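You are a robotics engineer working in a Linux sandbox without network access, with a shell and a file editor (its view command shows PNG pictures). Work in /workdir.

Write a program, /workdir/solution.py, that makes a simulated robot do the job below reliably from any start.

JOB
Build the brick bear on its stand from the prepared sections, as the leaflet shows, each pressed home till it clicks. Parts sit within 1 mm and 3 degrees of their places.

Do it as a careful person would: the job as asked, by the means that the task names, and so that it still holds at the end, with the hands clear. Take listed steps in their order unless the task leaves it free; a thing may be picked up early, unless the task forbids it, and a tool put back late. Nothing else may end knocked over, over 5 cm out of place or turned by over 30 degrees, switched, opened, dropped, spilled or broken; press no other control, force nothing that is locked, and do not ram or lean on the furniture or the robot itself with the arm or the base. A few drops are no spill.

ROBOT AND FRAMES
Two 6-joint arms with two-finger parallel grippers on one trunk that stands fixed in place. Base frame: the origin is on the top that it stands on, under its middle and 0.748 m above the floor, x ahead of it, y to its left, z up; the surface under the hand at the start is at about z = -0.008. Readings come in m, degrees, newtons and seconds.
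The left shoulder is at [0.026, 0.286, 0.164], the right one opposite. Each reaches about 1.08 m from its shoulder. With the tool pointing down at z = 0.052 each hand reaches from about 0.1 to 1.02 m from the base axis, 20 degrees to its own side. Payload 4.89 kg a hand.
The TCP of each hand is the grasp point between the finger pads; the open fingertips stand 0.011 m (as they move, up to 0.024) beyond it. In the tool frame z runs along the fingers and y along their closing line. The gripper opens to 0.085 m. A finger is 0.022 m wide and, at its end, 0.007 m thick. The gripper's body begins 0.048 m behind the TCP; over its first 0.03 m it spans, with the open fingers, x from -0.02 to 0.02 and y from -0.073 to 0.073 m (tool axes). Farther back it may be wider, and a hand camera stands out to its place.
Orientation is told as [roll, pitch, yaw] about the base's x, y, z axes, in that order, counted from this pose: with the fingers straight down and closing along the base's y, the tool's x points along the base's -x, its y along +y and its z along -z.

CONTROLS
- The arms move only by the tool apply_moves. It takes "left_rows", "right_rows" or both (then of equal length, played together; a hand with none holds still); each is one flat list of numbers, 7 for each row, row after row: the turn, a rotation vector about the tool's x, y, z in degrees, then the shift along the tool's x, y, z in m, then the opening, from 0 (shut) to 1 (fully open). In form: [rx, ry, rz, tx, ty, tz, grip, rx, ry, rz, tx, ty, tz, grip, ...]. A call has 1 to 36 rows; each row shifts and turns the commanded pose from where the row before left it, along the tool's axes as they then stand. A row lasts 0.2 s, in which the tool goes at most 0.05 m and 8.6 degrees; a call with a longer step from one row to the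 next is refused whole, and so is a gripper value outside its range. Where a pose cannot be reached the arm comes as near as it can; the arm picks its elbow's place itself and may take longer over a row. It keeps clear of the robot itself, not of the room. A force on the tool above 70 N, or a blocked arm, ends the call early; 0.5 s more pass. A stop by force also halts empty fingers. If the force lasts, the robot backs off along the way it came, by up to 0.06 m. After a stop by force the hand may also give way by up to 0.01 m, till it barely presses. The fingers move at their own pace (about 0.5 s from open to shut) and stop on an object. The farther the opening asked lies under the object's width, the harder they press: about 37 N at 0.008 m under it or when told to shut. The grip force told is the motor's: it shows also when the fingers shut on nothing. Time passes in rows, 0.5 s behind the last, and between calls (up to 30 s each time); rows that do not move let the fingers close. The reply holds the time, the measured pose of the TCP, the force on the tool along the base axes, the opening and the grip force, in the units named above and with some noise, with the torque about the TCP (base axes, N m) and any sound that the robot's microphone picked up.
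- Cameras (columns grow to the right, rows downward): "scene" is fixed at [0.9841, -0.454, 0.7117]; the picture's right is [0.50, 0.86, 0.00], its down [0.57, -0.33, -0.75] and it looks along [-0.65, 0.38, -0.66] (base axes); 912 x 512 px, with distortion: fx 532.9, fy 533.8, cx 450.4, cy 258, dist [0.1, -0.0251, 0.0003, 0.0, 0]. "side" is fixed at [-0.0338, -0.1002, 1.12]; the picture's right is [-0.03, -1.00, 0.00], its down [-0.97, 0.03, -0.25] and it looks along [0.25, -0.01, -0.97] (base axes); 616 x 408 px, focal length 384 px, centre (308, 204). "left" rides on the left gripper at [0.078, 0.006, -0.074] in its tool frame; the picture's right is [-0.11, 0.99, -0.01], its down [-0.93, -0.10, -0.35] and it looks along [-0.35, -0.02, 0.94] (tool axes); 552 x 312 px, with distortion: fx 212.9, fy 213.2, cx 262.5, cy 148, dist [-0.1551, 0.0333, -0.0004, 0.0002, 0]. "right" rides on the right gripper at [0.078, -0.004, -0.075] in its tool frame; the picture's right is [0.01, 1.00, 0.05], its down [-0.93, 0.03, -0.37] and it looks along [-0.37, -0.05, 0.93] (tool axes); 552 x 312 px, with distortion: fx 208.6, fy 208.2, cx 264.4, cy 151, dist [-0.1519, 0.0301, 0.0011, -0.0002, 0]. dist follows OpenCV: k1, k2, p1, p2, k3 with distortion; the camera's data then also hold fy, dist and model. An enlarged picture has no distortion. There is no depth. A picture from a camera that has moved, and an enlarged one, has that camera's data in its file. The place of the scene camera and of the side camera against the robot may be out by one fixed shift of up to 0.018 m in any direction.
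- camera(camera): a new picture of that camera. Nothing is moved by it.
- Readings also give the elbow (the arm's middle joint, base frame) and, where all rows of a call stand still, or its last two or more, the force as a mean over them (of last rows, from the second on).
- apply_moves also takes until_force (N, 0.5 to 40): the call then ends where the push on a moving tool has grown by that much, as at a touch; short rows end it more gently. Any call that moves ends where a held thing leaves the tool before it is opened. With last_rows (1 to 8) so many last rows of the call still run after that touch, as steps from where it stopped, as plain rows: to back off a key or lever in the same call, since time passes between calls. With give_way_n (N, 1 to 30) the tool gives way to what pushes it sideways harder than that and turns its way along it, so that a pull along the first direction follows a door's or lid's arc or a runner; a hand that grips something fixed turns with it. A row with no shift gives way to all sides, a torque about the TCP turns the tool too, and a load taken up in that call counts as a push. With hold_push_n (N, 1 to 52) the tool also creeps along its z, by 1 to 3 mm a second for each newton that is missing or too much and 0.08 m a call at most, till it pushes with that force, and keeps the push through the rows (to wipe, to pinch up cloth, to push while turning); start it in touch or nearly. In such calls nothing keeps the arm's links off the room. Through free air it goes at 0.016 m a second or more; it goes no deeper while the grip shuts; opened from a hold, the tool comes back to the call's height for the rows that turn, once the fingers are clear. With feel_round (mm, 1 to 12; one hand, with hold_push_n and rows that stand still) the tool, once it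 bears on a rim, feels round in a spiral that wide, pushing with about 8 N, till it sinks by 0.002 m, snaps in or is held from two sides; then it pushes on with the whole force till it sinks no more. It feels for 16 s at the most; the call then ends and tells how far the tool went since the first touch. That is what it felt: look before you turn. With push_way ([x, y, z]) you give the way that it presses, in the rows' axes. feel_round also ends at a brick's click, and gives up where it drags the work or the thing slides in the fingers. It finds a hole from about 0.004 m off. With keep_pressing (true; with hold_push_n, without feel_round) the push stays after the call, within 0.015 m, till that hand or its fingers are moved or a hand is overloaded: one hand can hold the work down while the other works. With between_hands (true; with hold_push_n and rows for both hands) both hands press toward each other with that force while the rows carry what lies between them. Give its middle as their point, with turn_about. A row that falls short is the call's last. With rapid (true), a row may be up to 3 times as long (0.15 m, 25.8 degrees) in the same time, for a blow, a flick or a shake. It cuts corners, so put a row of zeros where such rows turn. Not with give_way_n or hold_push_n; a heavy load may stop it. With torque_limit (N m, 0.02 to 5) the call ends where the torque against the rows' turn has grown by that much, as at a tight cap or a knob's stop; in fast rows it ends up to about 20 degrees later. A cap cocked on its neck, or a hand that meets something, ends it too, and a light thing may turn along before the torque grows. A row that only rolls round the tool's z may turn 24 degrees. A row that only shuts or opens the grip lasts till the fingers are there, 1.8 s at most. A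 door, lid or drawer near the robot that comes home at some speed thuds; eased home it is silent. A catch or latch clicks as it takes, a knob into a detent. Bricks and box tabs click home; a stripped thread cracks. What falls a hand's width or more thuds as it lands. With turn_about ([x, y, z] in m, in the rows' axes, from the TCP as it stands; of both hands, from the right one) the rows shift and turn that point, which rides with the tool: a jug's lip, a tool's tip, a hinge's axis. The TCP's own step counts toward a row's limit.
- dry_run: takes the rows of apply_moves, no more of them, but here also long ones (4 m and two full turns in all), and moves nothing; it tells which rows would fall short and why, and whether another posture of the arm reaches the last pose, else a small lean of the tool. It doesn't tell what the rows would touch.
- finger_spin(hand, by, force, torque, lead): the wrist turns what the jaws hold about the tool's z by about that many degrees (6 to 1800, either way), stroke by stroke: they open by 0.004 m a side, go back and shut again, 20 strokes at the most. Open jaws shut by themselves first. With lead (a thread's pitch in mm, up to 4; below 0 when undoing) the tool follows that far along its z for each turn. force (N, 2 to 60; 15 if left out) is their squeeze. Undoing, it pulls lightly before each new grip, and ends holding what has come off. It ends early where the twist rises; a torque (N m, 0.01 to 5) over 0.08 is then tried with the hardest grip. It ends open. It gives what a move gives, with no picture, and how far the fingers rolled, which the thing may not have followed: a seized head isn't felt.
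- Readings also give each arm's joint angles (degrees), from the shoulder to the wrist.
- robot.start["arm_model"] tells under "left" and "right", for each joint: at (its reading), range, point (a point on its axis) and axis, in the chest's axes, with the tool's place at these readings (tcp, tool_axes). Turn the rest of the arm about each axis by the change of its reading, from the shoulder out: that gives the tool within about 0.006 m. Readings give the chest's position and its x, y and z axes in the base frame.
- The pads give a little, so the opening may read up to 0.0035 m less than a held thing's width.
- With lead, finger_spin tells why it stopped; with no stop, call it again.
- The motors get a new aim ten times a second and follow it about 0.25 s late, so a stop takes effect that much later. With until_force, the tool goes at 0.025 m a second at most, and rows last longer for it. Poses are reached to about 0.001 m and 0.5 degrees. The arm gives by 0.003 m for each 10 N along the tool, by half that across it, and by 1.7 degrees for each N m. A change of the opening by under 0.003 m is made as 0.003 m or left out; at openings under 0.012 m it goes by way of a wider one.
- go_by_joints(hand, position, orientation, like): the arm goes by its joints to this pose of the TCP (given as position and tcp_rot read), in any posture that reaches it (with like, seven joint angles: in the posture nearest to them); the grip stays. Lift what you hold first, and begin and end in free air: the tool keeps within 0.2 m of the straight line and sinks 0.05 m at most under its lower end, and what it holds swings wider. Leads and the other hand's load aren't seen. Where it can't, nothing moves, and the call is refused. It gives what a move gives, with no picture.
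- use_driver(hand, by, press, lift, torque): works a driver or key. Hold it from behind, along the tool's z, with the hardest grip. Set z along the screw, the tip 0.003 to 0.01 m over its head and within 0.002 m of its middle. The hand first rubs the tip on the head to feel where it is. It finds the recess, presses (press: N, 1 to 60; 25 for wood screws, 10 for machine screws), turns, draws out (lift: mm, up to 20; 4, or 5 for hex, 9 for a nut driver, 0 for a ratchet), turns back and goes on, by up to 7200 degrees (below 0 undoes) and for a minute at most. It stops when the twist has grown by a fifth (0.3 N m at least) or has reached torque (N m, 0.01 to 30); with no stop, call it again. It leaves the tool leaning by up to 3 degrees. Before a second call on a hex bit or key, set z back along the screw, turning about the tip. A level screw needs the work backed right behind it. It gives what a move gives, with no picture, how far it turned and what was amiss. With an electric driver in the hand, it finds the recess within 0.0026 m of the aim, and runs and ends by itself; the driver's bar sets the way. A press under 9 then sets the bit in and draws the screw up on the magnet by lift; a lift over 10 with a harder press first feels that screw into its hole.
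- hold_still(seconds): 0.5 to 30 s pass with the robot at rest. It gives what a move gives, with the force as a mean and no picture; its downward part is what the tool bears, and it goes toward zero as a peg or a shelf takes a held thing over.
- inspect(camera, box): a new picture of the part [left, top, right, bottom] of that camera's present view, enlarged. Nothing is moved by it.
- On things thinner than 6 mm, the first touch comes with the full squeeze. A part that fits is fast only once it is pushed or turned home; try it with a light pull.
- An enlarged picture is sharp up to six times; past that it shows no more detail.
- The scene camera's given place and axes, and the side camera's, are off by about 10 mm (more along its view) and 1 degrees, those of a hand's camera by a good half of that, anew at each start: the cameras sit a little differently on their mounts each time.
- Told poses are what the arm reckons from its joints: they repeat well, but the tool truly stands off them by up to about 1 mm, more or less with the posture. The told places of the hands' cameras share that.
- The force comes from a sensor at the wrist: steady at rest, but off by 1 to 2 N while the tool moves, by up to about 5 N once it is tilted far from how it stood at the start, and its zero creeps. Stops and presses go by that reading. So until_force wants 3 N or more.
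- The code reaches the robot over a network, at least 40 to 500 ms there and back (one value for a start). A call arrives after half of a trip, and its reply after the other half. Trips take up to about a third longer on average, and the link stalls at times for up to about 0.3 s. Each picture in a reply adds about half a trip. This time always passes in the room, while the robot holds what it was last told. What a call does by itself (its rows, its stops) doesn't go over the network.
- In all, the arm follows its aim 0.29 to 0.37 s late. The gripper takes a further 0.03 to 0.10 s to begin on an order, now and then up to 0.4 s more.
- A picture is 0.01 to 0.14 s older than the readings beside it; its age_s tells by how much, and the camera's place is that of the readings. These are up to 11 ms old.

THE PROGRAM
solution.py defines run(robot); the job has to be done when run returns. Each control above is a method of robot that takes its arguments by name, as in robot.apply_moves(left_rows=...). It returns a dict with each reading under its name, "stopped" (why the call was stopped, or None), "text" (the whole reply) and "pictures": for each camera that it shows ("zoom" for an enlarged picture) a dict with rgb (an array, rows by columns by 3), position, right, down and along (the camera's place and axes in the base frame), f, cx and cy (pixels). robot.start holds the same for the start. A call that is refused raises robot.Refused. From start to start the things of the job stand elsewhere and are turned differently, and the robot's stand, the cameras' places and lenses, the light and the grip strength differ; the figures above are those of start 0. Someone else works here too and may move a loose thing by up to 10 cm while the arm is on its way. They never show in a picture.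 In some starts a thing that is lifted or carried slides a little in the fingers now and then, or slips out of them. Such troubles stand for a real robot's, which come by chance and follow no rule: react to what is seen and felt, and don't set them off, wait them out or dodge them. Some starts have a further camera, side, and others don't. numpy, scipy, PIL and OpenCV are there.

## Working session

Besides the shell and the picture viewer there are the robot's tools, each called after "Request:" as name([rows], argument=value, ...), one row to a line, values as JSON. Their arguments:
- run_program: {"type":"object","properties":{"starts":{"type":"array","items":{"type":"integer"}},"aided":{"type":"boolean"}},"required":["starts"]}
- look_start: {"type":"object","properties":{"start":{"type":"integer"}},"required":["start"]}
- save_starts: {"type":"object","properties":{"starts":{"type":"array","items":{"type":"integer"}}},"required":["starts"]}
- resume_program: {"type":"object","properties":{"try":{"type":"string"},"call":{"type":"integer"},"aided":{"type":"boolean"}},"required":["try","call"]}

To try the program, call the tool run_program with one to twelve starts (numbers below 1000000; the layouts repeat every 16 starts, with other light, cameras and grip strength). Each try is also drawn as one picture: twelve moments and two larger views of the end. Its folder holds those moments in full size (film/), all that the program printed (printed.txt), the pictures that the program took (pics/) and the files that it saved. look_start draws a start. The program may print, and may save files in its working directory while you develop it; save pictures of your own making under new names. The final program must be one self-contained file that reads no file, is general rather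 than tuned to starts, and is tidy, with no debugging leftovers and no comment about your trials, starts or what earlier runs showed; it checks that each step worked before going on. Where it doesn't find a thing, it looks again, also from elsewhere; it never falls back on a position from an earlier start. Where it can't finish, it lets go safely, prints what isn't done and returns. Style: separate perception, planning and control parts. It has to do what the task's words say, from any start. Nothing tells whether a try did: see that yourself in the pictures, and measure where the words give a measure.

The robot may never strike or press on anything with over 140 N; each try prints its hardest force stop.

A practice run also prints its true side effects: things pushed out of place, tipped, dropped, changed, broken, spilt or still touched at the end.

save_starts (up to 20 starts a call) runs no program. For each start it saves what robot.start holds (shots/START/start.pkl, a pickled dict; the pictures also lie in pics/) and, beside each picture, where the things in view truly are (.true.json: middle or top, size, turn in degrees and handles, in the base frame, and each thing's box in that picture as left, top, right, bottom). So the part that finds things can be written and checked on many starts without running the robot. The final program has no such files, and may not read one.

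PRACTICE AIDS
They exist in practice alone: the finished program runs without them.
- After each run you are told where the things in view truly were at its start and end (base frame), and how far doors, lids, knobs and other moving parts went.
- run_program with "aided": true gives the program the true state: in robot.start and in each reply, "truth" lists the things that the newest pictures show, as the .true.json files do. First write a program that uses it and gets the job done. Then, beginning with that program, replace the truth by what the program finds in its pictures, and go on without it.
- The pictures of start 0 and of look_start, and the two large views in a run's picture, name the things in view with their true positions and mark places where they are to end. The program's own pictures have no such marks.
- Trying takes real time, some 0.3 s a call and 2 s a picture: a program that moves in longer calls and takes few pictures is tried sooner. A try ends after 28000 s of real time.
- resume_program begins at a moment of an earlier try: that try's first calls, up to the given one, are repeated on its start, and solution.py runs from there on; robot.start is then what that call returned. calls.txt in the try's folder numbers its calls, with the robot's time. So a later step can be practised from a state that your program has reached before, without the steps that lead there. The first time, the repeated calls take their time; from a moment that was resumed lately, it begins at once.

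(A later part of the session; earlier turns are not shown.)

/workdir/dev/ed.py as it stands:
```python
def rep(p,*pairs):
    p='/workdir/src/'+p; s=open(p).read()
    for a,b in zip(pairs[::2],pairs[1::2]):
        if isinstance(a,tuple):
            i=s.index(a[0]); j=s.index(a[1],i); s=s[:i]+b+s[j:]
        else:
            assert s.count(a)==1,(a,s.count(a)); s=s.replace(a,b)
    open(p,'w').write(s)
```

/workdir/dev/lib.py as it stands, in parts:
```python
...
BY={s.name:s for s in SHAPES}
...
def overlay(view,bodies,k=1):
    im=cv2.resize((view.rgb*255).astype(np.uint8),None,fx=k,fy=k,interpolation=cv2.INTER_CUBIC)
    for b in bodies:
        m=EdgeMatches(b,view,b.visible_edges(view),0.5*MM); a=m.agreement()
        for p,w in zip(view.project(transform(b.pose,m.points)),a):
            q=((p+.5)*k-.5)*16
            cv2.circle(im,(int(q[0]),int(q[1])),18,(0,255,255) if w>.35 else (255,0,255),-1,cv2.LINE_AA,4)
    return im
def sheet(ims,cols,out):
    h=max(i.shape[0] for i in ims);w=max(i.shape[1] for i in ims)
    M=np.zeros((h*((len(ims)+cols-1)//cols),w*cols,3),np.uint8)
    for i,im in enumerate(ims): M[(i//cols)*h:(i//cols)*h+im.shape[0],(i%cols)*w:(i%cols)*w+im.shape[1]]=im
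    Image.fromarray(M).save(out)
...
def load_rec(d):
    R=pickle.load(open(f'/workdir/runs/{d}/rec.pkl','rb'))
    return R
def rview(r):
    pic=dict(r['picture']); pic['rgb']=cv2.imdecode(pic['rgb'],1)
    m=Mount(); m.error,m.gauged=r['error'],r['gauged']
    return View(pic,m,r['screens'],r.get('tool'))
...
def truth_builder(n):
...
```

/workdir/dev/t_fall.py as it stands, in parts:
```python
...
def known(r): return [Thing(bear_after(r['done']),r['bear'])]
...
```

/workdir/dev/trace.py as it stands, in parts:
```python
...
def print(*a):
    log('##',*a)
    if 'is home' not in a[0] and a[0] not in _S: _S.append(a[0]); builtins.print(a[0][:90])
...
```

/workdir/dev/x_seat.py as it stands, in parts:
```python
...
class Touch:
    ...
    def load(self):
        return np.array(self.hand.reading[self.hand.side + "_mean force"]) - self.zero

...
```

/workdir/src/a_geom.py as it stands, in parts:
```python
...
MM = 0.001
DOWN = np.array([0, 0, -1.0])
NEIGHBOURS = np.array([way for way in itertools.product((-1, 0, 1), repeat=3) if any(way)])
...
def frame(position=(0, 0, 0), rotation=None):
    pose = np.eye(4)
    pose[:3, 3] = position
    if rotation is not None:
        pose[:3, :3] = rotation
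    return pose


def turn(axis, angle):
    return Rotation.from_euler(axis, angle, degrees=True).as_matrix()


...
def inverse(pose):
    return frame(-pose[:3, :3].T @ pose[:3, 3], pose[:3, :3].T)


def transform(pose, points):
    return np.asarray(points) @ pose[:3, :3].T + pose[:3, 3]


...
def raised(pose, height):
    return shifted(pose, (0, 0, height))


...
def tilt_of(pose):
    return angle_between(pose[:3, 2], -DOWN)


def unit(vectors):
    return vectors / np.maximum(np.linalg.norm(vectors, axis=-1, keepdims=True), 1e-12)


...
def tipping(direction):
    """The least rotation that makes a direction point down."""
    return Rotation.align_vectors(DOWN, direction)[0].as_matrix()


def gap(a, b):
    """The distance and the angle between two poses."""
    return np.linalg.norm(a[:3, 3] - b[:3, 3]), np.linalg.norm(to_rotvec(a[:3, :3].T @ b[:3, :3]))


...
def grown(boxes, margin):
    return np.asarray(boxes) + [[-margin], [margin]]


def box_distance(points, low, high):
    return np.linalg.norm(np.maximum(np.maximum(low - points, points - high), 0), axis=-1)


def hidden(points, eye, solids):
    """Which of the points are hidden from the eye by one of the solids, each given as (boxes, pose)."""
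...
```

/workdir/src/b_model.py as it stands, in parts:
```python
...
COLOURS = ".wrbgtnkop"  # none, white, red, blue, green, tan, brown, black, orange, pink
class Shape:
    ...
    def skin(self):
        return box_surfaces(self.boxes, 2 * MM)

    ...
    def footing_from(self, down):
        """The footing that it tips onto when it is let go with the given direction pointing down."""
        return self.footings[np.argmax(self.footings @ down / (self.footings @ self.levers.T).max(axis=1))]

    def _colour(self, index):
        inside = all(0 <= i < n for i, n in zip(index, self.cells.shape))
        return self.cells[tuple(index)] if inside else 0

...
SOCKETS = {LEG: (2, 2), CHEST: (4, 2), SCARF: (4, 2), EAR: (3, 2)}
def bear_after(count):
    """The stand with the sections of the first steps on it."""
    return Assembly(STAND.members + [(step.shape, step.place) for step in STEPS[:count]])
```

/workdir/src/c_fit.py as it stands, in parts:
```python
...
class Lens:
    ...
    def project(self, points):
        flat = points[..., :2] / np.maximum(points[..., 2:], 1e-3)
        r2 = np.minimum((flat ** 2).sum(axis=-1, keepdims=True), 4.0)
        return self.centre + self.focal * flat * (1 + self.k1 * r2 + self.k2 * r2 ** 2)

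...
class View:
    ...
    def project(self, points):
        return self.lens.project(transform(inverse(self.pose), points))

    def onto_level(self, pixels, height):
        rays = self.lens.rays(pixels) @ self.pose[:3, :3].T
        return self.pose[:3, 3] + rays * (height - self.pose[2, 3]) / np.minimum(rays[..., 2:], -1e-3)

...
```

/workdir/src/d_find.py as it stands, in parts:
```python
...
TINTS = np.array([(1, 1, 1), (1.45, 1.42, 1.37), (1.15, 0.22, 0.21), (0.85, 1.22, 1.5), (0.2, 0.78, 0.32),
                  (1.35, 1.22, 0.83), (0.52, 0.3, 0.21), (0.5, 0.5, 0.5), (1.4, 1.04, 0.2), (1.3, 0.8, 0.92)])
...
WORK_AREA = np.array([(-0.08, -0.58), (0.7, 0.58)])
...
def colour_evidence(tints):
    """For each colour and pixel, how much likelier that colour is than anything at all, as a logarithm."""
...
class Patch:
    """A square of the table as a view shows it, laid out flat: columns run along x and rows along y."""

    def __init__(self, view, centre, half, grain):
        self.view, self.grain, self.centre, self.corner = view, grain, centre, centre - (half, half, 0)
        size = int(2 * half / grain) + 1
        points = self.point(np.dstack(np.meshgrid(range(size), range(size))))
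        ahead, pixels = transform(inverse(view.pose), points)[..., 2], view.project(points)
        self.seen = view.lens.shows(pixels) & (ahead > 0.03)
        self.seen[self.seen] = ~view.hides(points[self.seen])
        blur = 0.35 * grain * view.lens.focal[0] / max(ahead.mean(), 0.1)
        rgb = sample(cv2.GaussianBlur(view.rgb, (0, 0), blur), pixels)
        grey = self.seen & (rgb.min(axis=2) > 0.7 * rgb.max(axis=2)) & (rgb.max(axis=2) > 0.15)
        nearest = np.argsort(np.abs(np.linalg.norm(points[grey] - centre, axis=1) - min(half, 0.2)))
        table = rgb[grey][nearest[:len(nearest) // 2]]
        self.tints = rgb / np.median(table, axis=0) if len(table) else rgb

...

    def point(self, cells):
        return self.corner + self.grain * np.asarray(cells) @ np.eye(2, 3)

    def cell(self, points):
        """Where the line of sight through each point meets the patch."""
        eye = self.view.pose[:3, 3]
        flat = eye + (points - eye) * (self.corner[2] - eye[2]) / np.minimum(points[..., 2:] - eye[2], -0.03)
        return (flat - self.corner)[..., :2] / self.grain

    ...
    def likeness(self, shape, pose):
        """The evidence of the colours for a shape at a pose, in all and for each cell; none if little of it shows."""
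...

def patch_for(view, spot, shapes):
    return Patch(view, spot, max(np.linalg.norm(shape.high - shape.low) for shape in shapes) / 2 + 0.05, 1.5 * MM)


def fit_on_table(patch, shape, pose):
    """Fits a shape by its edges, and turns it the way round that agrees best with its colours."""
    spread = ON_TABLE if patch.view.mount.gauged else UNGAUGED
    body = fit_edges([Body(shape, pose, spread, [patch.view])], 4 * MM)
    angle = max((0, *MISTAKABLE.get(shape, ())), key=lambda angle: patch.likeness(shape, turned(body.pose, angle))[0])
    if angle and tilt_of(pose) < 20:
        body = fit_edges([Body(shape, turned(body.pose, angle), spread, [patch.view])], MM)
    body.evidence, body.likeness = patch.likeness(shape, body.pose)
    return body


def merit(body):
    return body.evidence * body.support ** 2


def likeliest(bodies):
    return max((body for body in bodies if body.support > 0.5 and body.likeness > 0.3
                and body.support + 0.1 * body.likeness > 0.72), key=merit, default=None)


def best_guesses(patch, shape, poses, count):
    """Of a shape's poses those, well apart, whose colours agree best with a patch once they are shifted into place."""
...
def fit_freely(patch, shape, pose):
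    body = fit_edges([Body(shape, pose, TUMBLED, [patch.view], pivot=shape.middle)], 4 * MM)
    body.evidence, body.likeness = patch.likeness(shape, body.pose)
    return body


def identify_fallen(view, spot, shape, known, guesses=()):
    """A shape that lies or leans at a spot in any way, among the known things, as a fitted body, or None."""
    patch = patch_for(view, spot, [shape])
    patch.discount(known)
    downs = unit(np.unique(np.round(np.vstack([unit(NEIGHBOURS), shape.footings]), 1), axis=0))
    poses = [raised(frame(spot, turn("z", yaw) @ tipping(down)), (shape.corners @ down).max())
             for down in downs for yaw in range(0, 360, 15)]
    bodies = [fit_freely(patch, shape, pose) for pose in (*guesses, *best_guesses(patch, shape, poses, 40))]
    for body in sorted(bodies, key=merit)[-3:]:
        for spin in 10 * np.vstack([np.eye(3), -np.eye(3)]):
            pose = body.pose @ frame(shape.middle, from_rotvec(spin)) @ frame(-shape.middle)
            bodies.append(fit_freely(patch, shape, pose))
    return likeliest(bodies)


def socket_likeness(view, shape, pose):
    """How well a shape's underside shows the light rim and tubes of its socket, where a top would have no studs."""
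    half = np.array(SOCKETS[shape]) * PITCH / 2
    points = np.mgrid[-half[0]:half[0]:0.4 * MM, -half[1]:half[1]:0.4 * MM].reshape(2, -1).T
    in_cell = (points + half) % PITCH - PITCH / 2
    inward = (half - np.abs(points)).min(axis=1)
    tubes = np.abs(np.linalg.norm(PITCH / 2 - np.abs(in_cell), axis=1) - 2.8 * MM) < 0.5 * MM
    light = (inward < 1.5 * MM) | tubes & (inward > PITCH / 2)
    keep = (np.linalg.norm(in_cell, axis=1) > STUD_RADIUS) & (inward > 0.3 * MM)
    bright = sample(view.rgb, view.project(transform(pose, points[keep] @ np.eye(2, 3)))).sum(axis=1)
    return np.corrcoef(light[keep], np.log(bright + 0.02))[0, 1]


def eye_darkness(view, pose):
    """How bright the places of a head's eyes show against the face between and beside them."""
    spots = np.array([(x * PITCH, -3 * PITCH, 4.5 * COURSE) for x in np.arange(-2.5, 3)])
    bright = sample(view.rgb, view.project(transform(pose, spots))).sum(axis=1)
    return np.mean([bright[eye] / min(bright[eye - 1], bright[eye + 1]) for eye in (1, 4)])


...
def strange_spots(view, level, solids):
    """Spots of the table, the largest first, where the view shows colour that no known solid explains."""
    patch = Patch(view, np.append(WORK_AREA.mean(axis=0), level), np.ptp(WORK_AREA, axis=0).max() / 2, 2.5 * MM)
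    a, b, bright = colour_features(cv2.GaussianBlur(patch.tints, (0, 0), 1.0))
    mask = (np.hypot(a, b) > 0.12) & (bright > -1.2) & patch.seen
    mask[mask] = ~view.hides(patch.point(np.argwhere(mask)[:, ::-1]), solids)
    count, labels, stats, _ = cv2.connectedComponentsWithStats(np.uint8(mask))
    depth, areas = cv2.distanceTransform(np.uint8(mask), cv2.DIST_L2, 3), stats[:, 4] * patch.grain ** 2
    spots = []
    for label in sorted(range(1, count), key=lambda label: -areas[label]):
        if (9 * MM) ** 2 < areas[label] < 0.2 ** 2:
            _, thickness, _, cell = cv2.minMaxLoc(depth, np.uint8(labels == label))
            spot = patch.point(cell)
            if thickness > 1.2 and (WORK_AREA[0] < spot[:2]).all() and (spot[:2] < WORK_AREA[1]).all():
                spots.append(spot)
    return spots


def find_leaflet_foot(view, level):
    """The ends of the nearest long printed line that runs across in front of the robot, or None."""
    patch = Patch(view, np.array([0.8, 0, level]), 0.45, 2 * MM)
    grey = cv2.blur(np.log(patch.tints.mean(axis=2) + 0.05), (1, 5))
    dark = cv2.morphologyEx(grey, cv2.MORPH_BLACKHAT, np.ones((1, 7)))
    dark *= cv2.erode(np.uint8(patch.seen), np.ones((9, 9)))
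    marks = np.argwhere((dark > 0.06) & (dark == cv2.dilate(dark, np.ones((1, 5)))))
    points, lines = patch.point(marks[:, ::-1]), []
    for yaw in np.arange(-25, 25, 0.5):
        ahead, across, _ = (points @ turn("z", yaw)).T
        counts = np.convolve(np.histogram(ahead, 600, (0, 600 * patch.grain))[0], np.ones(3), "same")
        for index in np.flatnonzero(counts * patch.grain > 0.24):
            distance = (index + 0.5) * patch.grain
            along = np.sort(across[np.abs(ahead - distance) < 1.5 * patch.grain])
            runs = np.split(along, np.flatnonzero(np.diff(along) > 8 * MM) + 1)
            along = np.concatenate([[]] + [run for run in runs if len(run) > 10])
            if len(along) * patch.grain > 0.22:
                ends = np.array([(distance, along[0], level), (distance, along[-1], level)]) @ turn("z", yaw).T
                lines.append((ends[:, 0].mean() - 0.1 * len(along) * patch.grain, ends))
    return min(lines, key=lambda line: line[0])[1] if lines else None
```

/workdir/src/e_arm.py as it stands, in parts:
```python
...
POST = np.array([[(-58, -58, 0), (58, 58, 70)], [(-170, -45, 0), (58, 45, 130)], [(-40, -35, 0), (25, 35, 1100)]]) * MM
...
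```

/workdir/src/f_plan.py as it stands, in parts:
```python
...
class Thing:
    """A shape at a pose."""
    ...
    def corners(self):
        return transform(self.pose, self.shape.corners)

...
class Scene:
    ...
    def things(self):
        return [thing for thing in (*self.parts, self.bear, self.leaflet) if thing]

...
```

```bash
cd /workdir && python3 - <<'EOF'
exec(open('/workdir/dev/ed.py').read())
rep('b_model.py','''    def _colour(self, index):''','''    def spun(self, pose, rotation):
        """Its pose after a rotation about its middle, given in its own axes."""
        return pose @ frame(self.middle, rotation) @ frame(-self.middle)

    def settled(self, pose, level):
        """Its pose once it has tipped onto a footing on the table."""
        axes = pose[:3, :3]
        pose = self.spun(pose, axes.T @ tipping(axes @ self.footing_from(DOWN @ axes)) @ axes)
        return raised(pose, level - transform(pose, self.corners)[:, 2].min())

    def _colour(self, index):''')
rep('d_find.py',
'''    """A square of the table as a view shows it, laid out flat: columns run along x and rows along y."""

    def __init__(self, view, centre, half, grain):''',
'''    """A square of the table as a view shows it, laid out flat: columns run along x and rows along y.

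    The colours that the known things account for do not count as evidence.
    """

    def __init__(self, view, centre, half, grain, known=()):''',
('        table = rgb[grey][nearest','    def point(self'),
'''        self.known = np.zeros_like(self.seen, np.uint8)
        for thing in known:
            drawing = self.drawing(thing.shape, thing.pose)
            self.known[drawing > 0] = drawing[drawing > 0]
        table = (rgb / TINTS[self.known])[grey][nearest[:len(nearest) // 2]]
        self.tints = rgb / np.float32(np.median(table, axis=0)) if len(table) else rgb

    @cached_property
    def evidence(self):
        evidence = colour_evidence(self.tints) * self.seen
        for colour in np.unique(self.known[self.known > 0]):
            covered = cv2.dilate(np.uint8(self.known == colour), np.ones((5, 5))) > 0
            evidence[1:, covered] -= np.maximum(evidence[colour, covered], 0)
        return evidence

''',
('def patch_for','def fit_on_table'),
'''def patch_for(view, spot, shapes, known=()):
    half = max(np.linalg.norm(shape.high - shape.low) for shape in shapes) / 2 + 0.05
    return Patch(view, spot, half, 1.5 * MM, known)


def whole_table(view, level, known=()):
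    return Patch(view, np.append(WORK_AREA.mean(axis=0), level), np.ptp(WORK_AREA, axis=0).max() / 2, 2.5 * MM, known)


''',
'''    patch = Patch(view, np.append(WORK_AREA.mean(axis=0), level), np.ptp(WORK_AREA, axis=0).max() / 2, 2.5 * MM)
    a, b''','''    patch = whole_table(view, level)
    a, b''',
'''            if thickness > 1.2 and (WORK_AREA[0] < spot[:2]).all() and (spot[:2] < WORK_AREA[1]).all():
                spots.append(spot)
    return spots
''','''            if thickness > 1.2 and not box_distance(spot[:2], *WORK_AREA):
                spots.append(spot)
    return spots


def likely_spots(view, level, shape, known):
    """The few spots of the table where the view most clearly shows a shape's colours, other than on known things."""
    patch = whole_table(view, level, known)
    colours = [colour for colour in np.unique(shape.face_colours) if COLOURS[colour] != "k"]
    score = cv2.GaussianBlur(np.maximum(patch.evidence[colours].max(axis=0), -1), (0, 0), 2.5)
    peaks = (score > 0.5) & (score == cv2.dilate(score, np.ones((25, 25))))
    spots = patch.point(np.argwhere(peaks)[np.argsort(-score[peaks]), ::-1])
    return [spot for spot in spots if not box_distance(spot[:2], *WORK_AREA)][:3]
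''')
EOF
cat > dev/t_spots.py <<'EOF'
exec(open('/workdir/dev/lib.py').read())
out={(x[0],x[1]):x for x in pickle.load(open('/workdir/dev/fall0.pkl','rb'))}
def known_of(s,R,i):
    r=R[i]; K=[Thing(BY[n],p) for n,p,ok in r['parts'] if ok and not(n==r['shape'] and np.linalg.norm(transform(p,BY[n].middle)-r['truth']['centre'])<.02)]
    seen={}
    for j in range(i):
        x=out.get((s,j))
        if x and x[5] and x[5][0]<8 and R[j]['truth']['centre']!=r['truth']['centre'] and np.linalg.norm(np.array(R[j]['truth']['centre'])-r['truth']['centre'])>.01: seen[tuple(np.round(R[j]['truth']['centre'],2))]=Thing(BY[x[3]],x[7])
    return K+list(seen.values())+[Thing(bear_after(r['done']),r['bear'])]
if __name__=='__main__':
  n=0;cnt=[];ims=[]
  for s in (2,7,10,11,12):
    R=load_rec('031_start%d'%s); lf=truth_builder(s).scene.leaflet
    for i,r in enumerate(R):
        if r['kind']!='scan': continue
        v=rview(r); sh=BY[r['shape']]; c=np.array(r['truth']['centre']); K=known_of(s,R,i)
        v.screens+=[(lf.shape.boxes,lf.pose),(np.array(POST),np.eye(4))]
        t0=time.time(); S=likely_spots(v,r['level'],sh,K); t0=time.time()-t0; p=v.onto_level(v.project(c),r['level'])
        S2=strange_spots(v,r['level'],[(grown(k.shape.boxes,8*MM),k.pose) for k in K])
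        d=[round(np.linalg.norm(x-p)*1000) for x in S]; d2=[round(np.linalg.norm(x-p)*1000) for x in S2]; n+=1; cnt.append(len(S))
        if not d or d[0]>sh.radius*1000: print(s,i,sh.name,c,r['truth'].get('tilt'),d,d2,v.project(c).round())
  print(n,np.mean(cnt),t0)
EOF
python3 dev/t_spots.py
```

```text
2 0 head [0.53 0.13 0.02] 0 [625, 17, 135] [30] [165. 118.]
2 2 head [0.53 0.13 0.02] 0 [797, 31, 118] [31] [397. -14.]
2 24 arm [ 0.16 -0.09  0.01] 90 [321, 312, 610] [3] [290.   6.]
2 36 ear [0.34 0.07 0.01] 90 [617, 558, 3] [2] [246. 160.]
2 38 ear [0.34 0.07 0.01] 90 [734, 649, 2] [2] [333.  55.]
7 31 hat [ 0.34 -0.09  0.01] 141 [628, 585, 429] [712, 279, 18] [284.  95.]
10 14 ear [0.37 0.1  0.  ] 90 [512, 1, 475] [4, 530] [223. 118.]
10 28 arm [0.33 0.14 0.01] 120 [170, 10, 97] [173, 11] [267. 134.]
11 6 hip piece [0.27 0.03 0.01] 0 [] [22] [264.  58.]
11 24 hat [0.14 0.21 0.03] 0 [412, 469, 483] [99] [267.  38.]
12 24 ear [0.32 0.1  0.01] 180 [553, 506, 4] [245, 3] [248.  38.]
12 32 ear [ 0.35 -0.09  0.01] 90 [690, 2, 640] [380, 4] [231.  72.]
80 2.475 0.4230947494506836
```

```bash
cd /workdir && python3 - <<'EOF'
exec(open('/workdir/dev/t_spots.py').read().split("if __name__")[0])
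ims=[]
for s,i in((7,31),(11,24),(2,36),(2,0)):
    R=load_rec('031_start%d'%s); r=R[i]; v=rview(r); sh=BY[r['shape']]; lf=truth_builder(s).scene.leaflet
    v.screens+=[(lf.shape.boxes,lf.pose),(np.array(POST),np.eye(4))]
    patch=whole_table(v,r['level'],known_of(s,R,i))
    colours = [colour for colour in np.unique(sh.face_colours) if COLOURS[colour] != "k"]
    score = cv2.GaussianBlur(np.maximum(patch.evidence[colours].max(axis=0), -1), (0, 0), 2.5)
    a=(np.clip(patch.tints*.5,0,1)*255*patch.seen[...,None]).astype(np.uint8); b=cv2.applyColorMap(np.uint8(np.clip(score*50+50,0,255)),cv2.COLORMAP_JET)[...,::-1].copy()
    q=patch.cell(np.array(r['truth']['centre'])).astype(int); print(score[q[1]-4:q[1]+5,q[0]-4:q[0]+5].max(),score.max())
    for im in(a,b): cv2.circle(im,tuple(q.tolist()),14,(255,255,255)); ims.append(im)
sheet(ims,4,'/tmp/r.png')
EOF
```

```text
0.90373284 1.6407973
1.4690608 1.8839561
2.6975935 2.976716
3.0902953 3.2162313
```

View /tmp/r.png

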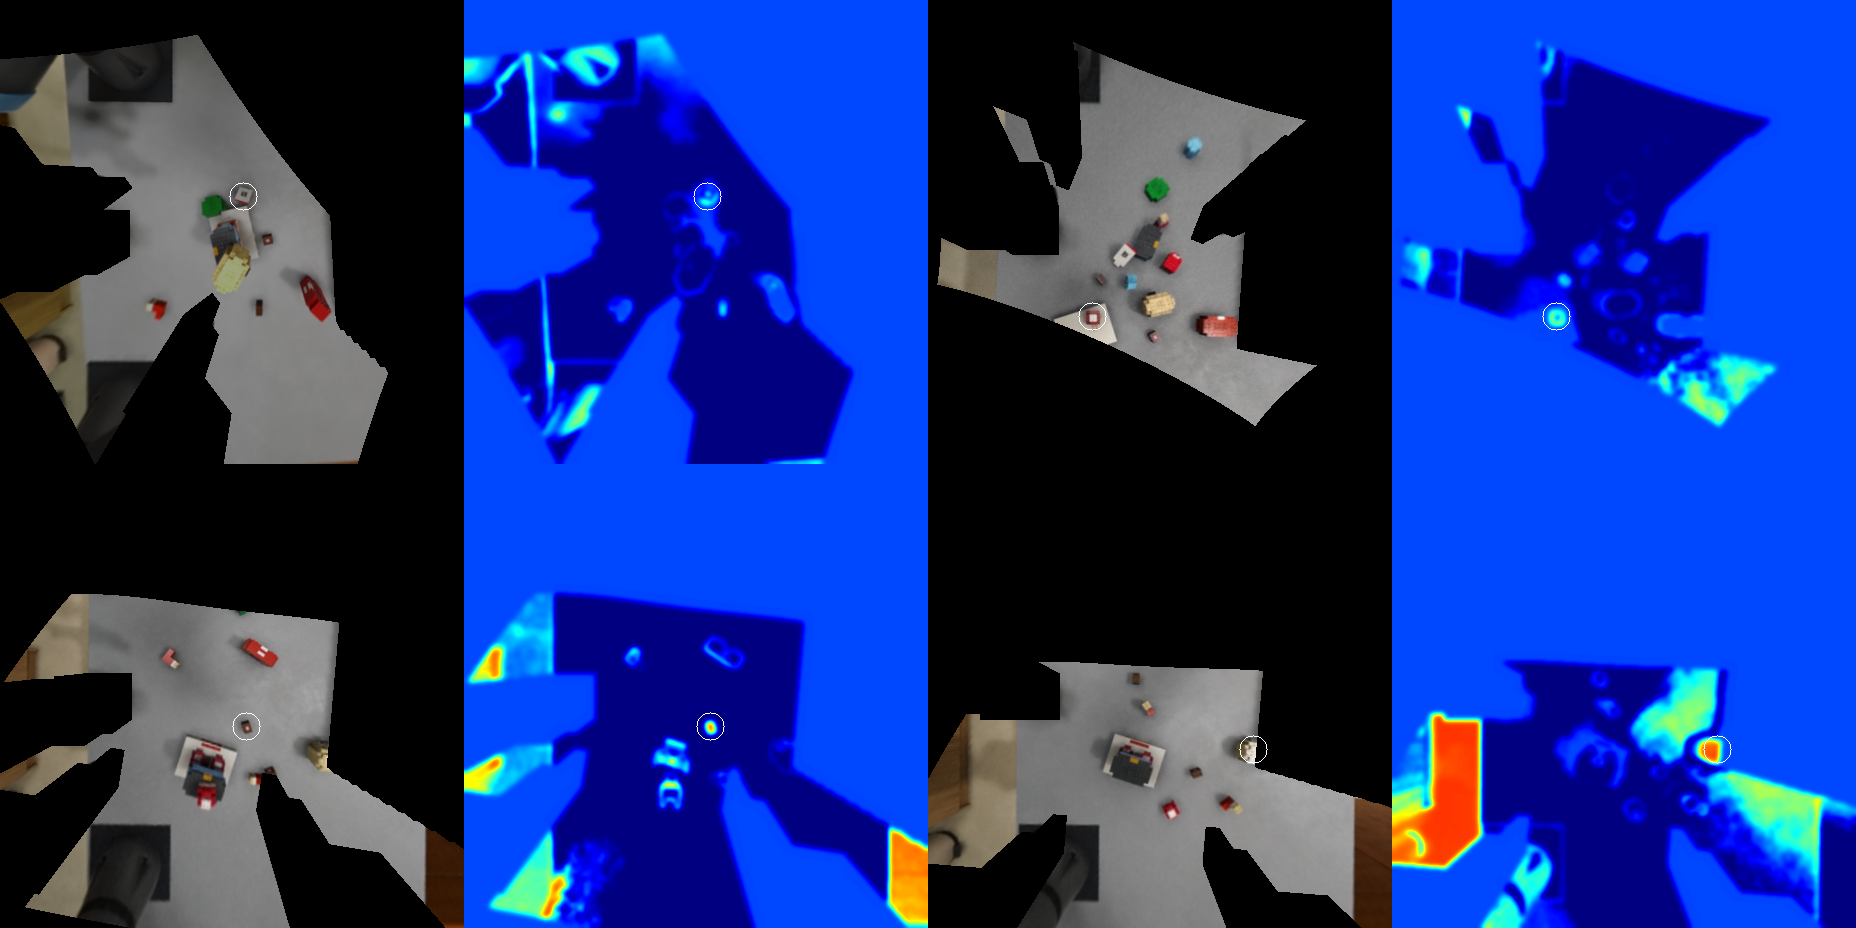

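```bash
cd /workdir && python3 - <<'EOF'
exec(open('/workdir/dev/ed.py').read())
rep('d_find.py',
('def whole_table','def fit_on_table'),'',
'''    patch = whole_table(view, level)
''','''    patch = Patch(view, np.append(WORK_AREA.mean(axis=0), level), np.ptp(WORK_AREA, axis=0).max() / 2, 2.5 * MM)
''',
('def likely_spots','def find_leaflet_foot'),'''def likely_spots(view, near, shape, known):
    """The few spots near a given one where the view most clearly shows a shape's colours, other than on known things."""
    patch = Patch(view, near, 0.3, 2.5 * MM, known)
    colours = [colour for colour in np.unique(shape.face_colours) if COLOURS[colour] != "k"]
    score = cv2.GaussianBlur(np.maximum(patch.evidence[colours].max(axis=0), -1), (0, 0), 2.5)
    score *= np.outer(np.hanning(len(score)), np.hanning(len(score)))
    peaks = (score > 0.3) & (score == cv2.dilate(score, np.ones((25, 25))))
    spots = patch.point(np.argwhere(peaks)[np.argsort(-score[peaks]), ::-1])
    return [spot for spot in spots if not box_distance(spot[:2], *WORK_AREA)][:3]


''',
('def identify_fallen','def socket_likeness'),'''def perches(view, spot, known):
    """A spot of the table, and the place on its line of sight where a thing could lie on a known one instead."""
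    sight = view.onto_level(view.project(spot), spot[2] + np.arange(0, 0.2, 4 * MM)[:, None])
    blocked = hidden(sight, view.pose[:3, 3],
                     [(grown(thing.shape.boxes, 0.012), raised(thing.pose, -0.011)) for thing in known])
    return sight[np.unique([0, np.argmin(blocked)])]


def has_room(body, level, known):
    """Whether a body keeps out of the table and the known things, as far as the view can tell."""
    points = transform(body.pose, body.shape.skin[::5])
    slack = 0.025 * np.linalg.norm(body.pose[:3, 3] - body.views[0].pose[:3, 3])
    return points[:, 2].min() > level - slack and all(
        box_distance(transform(inverse(thing.pose), points), *box).all()
        for thing in known for box in grown(thing.shape.boxes, -slack))


def identify_fallen(view, spot, shape, known, guesses=()):
    """A shape that shows at a spot of the table, however it lies or leans there, as a fitted body, or None."""
    downs = unit(np.unique(np.round(np.vstack([unit(NEIGHBOURS), shape.footings]), 1), axis=0))
    guesses = list(guesses)
    for perch in perches(view, spot, known):
        patch = patch_for(view, perch, [shape], known)
        guesses += best_guesses(patch, shape, [raised(frame(perch, turn("z", yaw) @ tipping(down)), height)
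                                               for down, height in zip(downs, (downs @ shape.corners.T).max(axis=1))
                                               for yaw in range(0, 360, 15)], 40)
    bodies = [fit_freely(patch, shape, pose) for pose in guesses]
    bodies = sorted((body for body in bodies if has_room(body, spot[2], known)), key=merit)
    bodies += [fit_freely(patch, shape, shape.spun(body.pose, turn(axis, angle)))
               for body in bodies[-3:] for axis in "xyz" for angle in (10, -10)]
    bodies = sorted((body for body in bodies if has_room(body, spot[2], known)), key=merit)[-10:]
    flat = [shape.settled(body.pose, spot[2]) for body in bodies]
    bodies += [fit_on_table(patch, shape, pose) for body, pose in zip(bodies, flat) if gap(body.pose, pose)[0] < 0.015]
    return likeliest(bodies)


''',
'''def eye_darkness''','''def right_way_up(view, shape, pose):
    """A shape's pose or the upended one, as its socket tells; None if the view shows neither of its ends."""
    above = unit(transform(inverse(pose), view.pose[:3, 3]) - shape.middle)[2]
    if abs(above) < 0.4:
        return None
    upended = shape.spun(pose, turn("y", 180))
    facing, away = (upended, pose) if above > 0 else (pose, upended)
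    return facing if socket_likeness(view, shape, facing) > 0.47 else away


def eye_darkness''',
'''def merit(body):
    return body.evidence * body.support ** 2
''','''def merit(body):
    """How well a body explains its view; one that was free to tilt has to do so clearly better."""
    return body.evidence * body.support ** 2 * (0.8 if body.pivot.any() else 1.0)
''')
EOF
sed -i "s/likely_spots(v,r\['level'\],sh,K)/likely_spots(v,np.append(v.pose[:2,3],r['level']),sh,K)/" dev/t_spots.py; python3 dev/t_spots.py
cat > dev/t_fall.py <<'EOF'
exec(open('/workdir/dev/t_spots.py').read().split("if __name__")[0])
from multiprocessing import Pool
cv2.setNumThreads(1)
RR={s:load_rec('031_start%d'%s) for s in (2,7,10,11,12)}
def one(a):
    s,i=a; r=RR[s][i]; v=rview(r); sh=BY[r['shape']]; t=r['truth']; c=np.array(t['centre'])
    K=known_of(s,RR[s],i)
    v.screens+=[(k.shape.boxes,k.pose) for k in K]
    t0=time.time(); b=identify_fallen(v,v.onto_level(v.project(c),r['level']),sh,K); t0=time.time()-t0
    if not b: return s,i,r['kind'],sh.name,t.get('tilt'),None,t0
    tl=tilt_of(b.pose); dt=abs(tl-t.get('tilt',0))
    if sh in SOCKETS:
        q=right_way_up(v,sh,b.pose)
        dt=min(dt,abs(180-tl-t.get('tilt',0))) if q is None else abs(tilt_of(q)-t.get('tilt',0))
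    return s,i,r['kind'],sh.name,t.get('tilt'),(np.linalg.norm(transform(b.pose,sh.middle)-c)*1000,dt,b.support,b.likeness,b.pivot.any()),t0,b.pose
if __name__=='__main__':
    J=[(s,i) for s in RR for i,r in enumerate(RR[s]) if r['kind'] in('far','near')]
    if sys.argv[1:]: J=[(int(a.split(':')[0]),int(i)) for a in sys.argv[1:] for i in a.split(':')[1].split(',')]
    res=Pool(2).map(one,J,1); pickle.dump(res,open('/tmp/fall.pkl','wb'))
    for k in('far','near'):
        o=[x for x in res if x[2]==k]; g=np.array([x[5] for x in o if x[5]])
        if len(g): print(k,len(o),'found',len(g),'pct50/90',np.percentile(g,[50,90],axis=0).round(2).tolist(),'time %.1f'%np.mean([x[6] for x in o]))
        for x in o:
            if sys.argv[1:] or not x[5] or x[5][0]>(8 if k=='far' else 3.5) or x[5][1]>8: print('  ',*x[:2],*x[3:5],x[5] and np.round(x[5],2))
EOF
time python3 dev/t_fall.py
```

```text
2 0 head [0.53 0.13 0.02] 0 [149, 40] [30] [165. 118.]
2 26 arm [ 0.16 -0.09  0.01] 90 [234, 304, 289] [12] [385. 166.]
7 23 arm [0.13 0.19 0.  ] 90 [236, 256] [9, 256] [266. 197.]
10 12 ear [0.37 0.1  0.  ] 90 [126, 2] [6] [254. 141.]
10 26 head [0.19 0.35 0.02] 141 [406, 388, 391] [1, 162] [287. 209.]
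10 34 ear [0.21 0.39 0.  ] 90 [187, 138] [147, 8] [282. 216.]
10 36 ear [0.21 0.39 0.  ] 90 [217, 134, 220] [937, 151, 6] [108.  98.]
11 44 head [0.14 0.31 0.03] 90 [94] [16, 219] [302. 206.]
11 46 boot [0.25 0.24 0.01] 90 [117, 6, 155] [19, 158] [258. 171.]
80 1.8375 0.15845775604248047
far 80 found 76 pct50/90 [[2.32, 0.47, 0.81, 2.75, 1.0], [6.32, 2.98, 0.94, 3.23, 1.0]] time 2.2
   2 3 head 0 None
   2 25 arm 90 [11.95 29.69  0.91  1.41  1.  ]
   10 7 hat 6 None
   11 7 hip piece 0 None
   11 9 hip piece 0 None
   11 19 leg 90 [14.67  2.92  0.71  3.33  1.  ]
   11 27 hat 0 [8.67 2.55 0.69 1.62 1.  ]
   12 25 ear 180 [  8.58 172.39   0.93   2.21   1.  ]
   12 27 ear 180 [20.91 85.03  0.72  2.43  1.  ]
   12 39 boot 90 [12.57  7.09  0.77  1.97  1.  ]
near 74 found 70 pct50/90 [[1.18, 0.03, 0.8, 2.74, 0.0], [2.08, 0.82, 0.9, 3.27, 1.0]] time 2.3
   2 4 head 0 None
   7 27 arm 90 None
   10 17 ear 90 [24.47  6.7   0.94  0.51  1.  ]
   11 10 hip piece 0 None
   11 28 hat 0 None
   12 28 ear 180 [  6.93 135.95   0.6    2.01   1.  ]
   12 52 head 180 [8.08 0.03 0.89 2.49 0.  ]
real	2m56.615s
user	5m49.703s
sys	0m0.558s
```

```bash
cd /workdir && cat > dev/t_fall_dbg.py <<'EOF'
exec(open('/workdir/dev/t_fall.py').read().split("if __name__==")[0])
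L=likeliest; ims=[]
def likeliest(bodies):
    B=sorted(bodies,key=merit)[::-1]; S=max(B,key=lambda b:b.support,default=None)
    N=min(B,key=lambda b:np.linalg.norm(transform(b.pose,b.shape.middle)-C)-.003*b.support,default=None)
    for nm,b in zip(('merit','supp','near'),B[:1]+[S,N]):
        if b: print('    ',nm,np.round((transform(b.pose,b.shape.middle)-C)*1000),round(tilt_of(b.pose)),'s %.2f l %.2f e %.0f'%(b.support,b.likeness,b.evidence),b.pivot.any())
    ims.append(cv2.resize(overlay(V,B[:1]),(460,260)))
    return L(bodies)
for a in sys.argv[1:]:
    s,I=a.split(':')
    for i in map(int,I.split(',')):
        r=RR[int(s)][i]; C=np.array(r['truth']['centre']); V=rview(r); print(s,i,r['shape'],r['truth'].get('tilt')); one((int(s),i))
sheet(ims,4,'/tmp/r.png')
EOF
python3 dev/t_fall_dbg.py 2:4 7:27 10:17,7 11:28,10,19 12:28
```

```text
2 4 head 0
     merit [-1.  7.  5.] 89 s 0.34 l 2.80 e 8091 True
     supp [-1.  7.  5.] 89 s 0.34 l 2.80 e 8091 True
     near [1. 2. 1.] 113 s 0.17 l 3.00 e 7548 False
7 27 arm 90
10 17 ear 90
     merit [ 2.  1. 24.] 83 s 0.94 l 0.51 e 128 True
     supp [ 2.  1. 24.] 83 s 0.94 l 0.51 e 128 True
     near [ 3. -0. 24.] 94 s 0.93 l 0.41 e 106 True
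10 7 hat 6
     merit [-1. -2. 12.] 134 s 0.48 l 0.83 e 552 True
     supp [-8. -3. 24.] 153 s 0.54 l 0.49 e 360 True
     near [-1. -2. 11.] 134 s 0.48 l 0.83 e 549 True
11 28 hat 0
     merit [-9. -3.  6.] 48 s 0.23 l -0.02 e -14 True
     supp [-11.  -4.   9.] 50 s 0.26 l -0.13 e -91 True
     near [-9. -3.  6.] 48 s 0.23 l -0.02 e -14 True
11 10 hip piece 0
     merit [  8. -18.  33.] 46 s 0.21 l 0.26 e 739 True
     supp [  8. -18.  33.] 46 s 0.21 l 0.26 e 739 True
     near [  6. -17.  27.] 35 s 0.16 l 0.27 e 735 True
11 19 leg 90
     merit [ 0.  3. 14.] 87 s 0.71 l 3.33 e 1245 True
     supp [ 0.  3. 16.] 87 s 0.71 l 3.33 e 1241 True
     near [ 2.  0. -1.] 90 s 0.35 l 3.31 e 1226 False
12 28 ear 180
     merit [-6.  0.  4.] 136 s 0.60 l 2.01 e 682 True
     supp [-6.  0.  4.] 136 s 0.60 l 2.01 e 682 True
     near [-3. -1.  1.] 180 s 0.25 l 2.84 e 688 False
```

View /tmp/r.png

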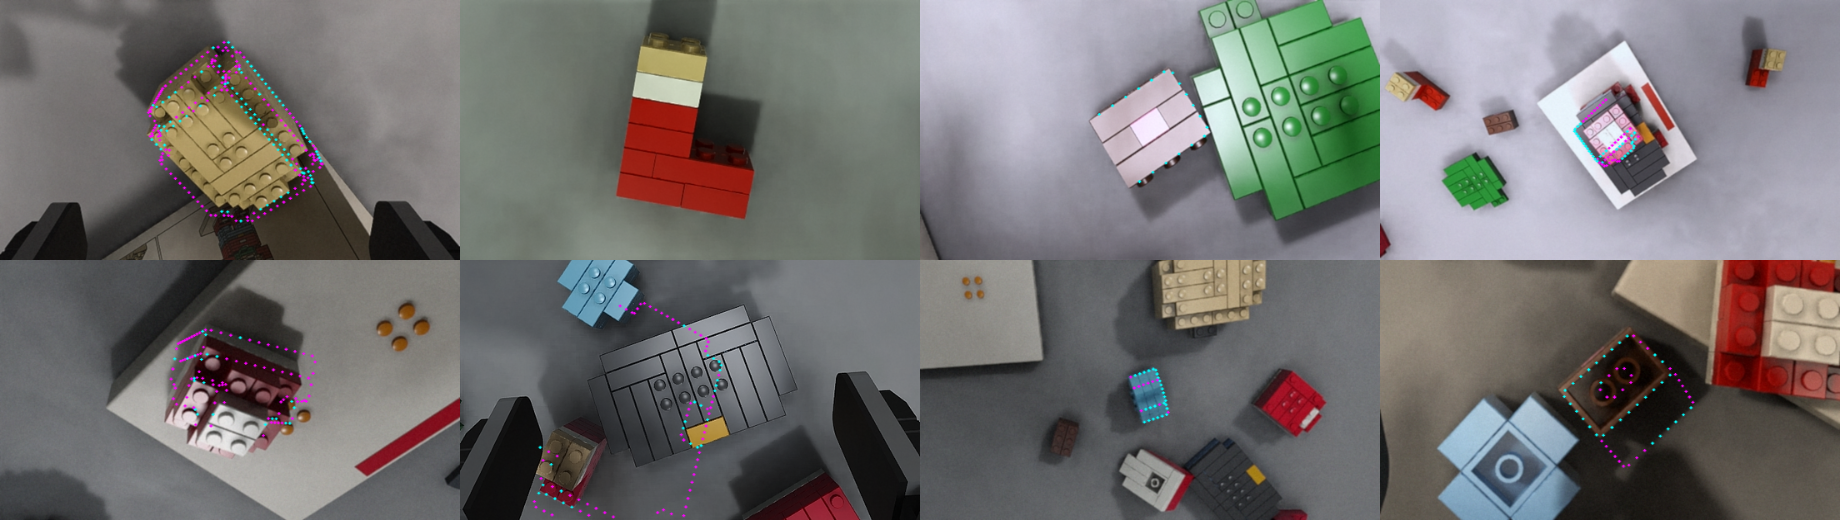

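```bash
cd /workdir && python3 - <<'EOF'
exec(open('/workdir/dev/t_fall.py').read().split("if __name__==")[0])
for s,i in((7,27),(11,28),(10,17)):
    r=RR[s][i]; v=rview(r); sh=BY[r['shape']]; c=np.array(r['truth']['centre']); K=known_of(s,RR[s],i)
    print(s,i,c,[(k.shape.name,np.round((k.middle-c)*1000)) for k in K if np.linalg.norm(k.middle-c)<.07])
    v.screens+=[(k.shape.boxes,k.pose) for k in K]
    P=perches(v,v.onto_level(v.project(c),r['level']),K); print(P*1000,r['level'])
    for p in P:
        pa=patch_for(v,p,[sh],K); print(pa.seen.mean(),np.median(pa.tints[pa.seen],axis=0),pa.likeness(sh,frame(c,turn('z',r['truth']['yaw']))@frame(-sh.middle)))
EOF
```

```text
7 27 [0.13 0.19 0.  ] []
[[130.08 187.17  -4.34]] -0.004343084699392492
0.3609188773548635 [0.97 0.94 0.93] (np.float32(-889.5831), np.float64(-2.3977981937542117))
11 28 [0.14 0.21 0.03] [('bear', array([-18.,  32., -21.]))]
[[161.17 220.11  -3.54]
 [147.04 213.03  16.46]] -0.0035430846993924937
0.32574009996155323 [1. 1. 1.] (0.0, 0.0)
0.6739715494040753 [1.13 1.1  1.11] (np.float32(53.991577), np.float64(0.06975655962330427))
10 17 [0.37 0.1  0.  ] [('ear', array([-46.,   5.,   1.])), ('scarf', array([  5., -37.,  -2.]))]
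[[365.26 104.09  -5.24]] -0.005243084699392494
0.32654320987654323 [1.02 1.02 1.01] (np.float32(94.641815), np.float64(0.4079388585583917))
```

```bash
cd /workdir && cat src/e_arm.py | head -60
```

```text
# ======================================================================================
# Planning: the arm's build and its ways
# ======================================================================================

FULL_OPENING = 85 * MM
FINGER_WIDTH = 22 * MM
ROLL_LIMIT = 168.0
LINK_RADII = (0.08, 0.06, 0.07, 0.05, 0.06, 0.06, 0.05)
POST = np.array([[(-58, -58, 0), (58, 58, 70)], [(-170, -45, 0), (58, 45, 130)], [(-40, -35, 0), (25, 35, 1100)]]) * MM


def tool_down(position, facing):
    """The tool pointing down, with its camera on the side that faces the given way."""
    return frame(position, turn("z", facing) @ np.diag([1.0, -1.0, -1.0]))


def tip_reach(opening):
    """How far the fingertips stand beyond the TCP: they swing forward as they close."""
    link = 59 * MM
    return 24 * MM - link + np.sqrt(link ** 2 - (opening / 2 - 5.5 * MM) ** 2)


def finger_boxes(opening):
    tip, half, x = tip_reach(opening), opening / 2, FINGER_WIDTH / 2
    one = np.array([[(-x, half, tip - 38 * MM), (x, half + 7.5 * MM, tip)],
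                    [(-x, half, tip - 38 * MM), (x, half + 14 * MM, tip - 14 * MM)],
                    [(-x - 3 * MM, half + 3 * MM, -60 * MM), (x + 3 * MM, half + 30 * MM, tip - 34 * MM)]])
    return np.vstack([one, np.sort(one * (1, -1, 1), axis=1)])


@lru_cache(maxsize=64)
def hand_points(opening):
    """Points on the fingers, the gripper's body and the camera, in the tool's axes."""
    body = np.array([[(-20, -70, -95), (20, 70, -48)], [(-40, -45, -150), (40, 45, -78)],
                     [(-62, -22, -125), (-40, 22, -78)], [(58, -26, -125), (106, 26, -68)]]) * MM
    return np.vstack([box_surfaces(finger_boxes(opening), 11 * MM), box_surfaces(body, 20 * MM)])


class Linkage:
    """The kinematics of one arm in its elbow-up posture, from the arm model."""

    def __init__(self, start, side):
        model, chest = start["arm_model"][side], np.array(start["chest position"])
        points, across = np.array(model["point"]) + chest, np.array(model["axis"][1])
        self.base = points[0]
        self.offsets = (points - self.base) @ across
        flat = points - np.outer(self.offsets, across)
        self.upper, self.fore = np.linalg.norm(flat[3] - flat[1]), np.linalg.norm(flat[4] - flat[3])
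        self.knuckle = abs((points[6] - points[5]) @ model["axis"][5])
        self.tool = abs((np.array(model["tcp"]) + chest - points[5]) @ model["axis"][6])
        self.outward = np.sign(self.base[1])

    def _wrist(self, position, pointing):
        """The wrist's centre, the level axis across the arm and the axis of the last but one joint."""
        centre = position - self.tool * pointing
        x, y = (centre - self.base)[:2]
        heading = np.arctan2(y, x) - np.arcsin(np.clip(self.offsets[6] / np.hypot(x, y), -1, 1))
        across = np.array([-np.sin(heading), np.cos(heading), 0])
        return centre, across, unit(np.cross(pointing, across))
```

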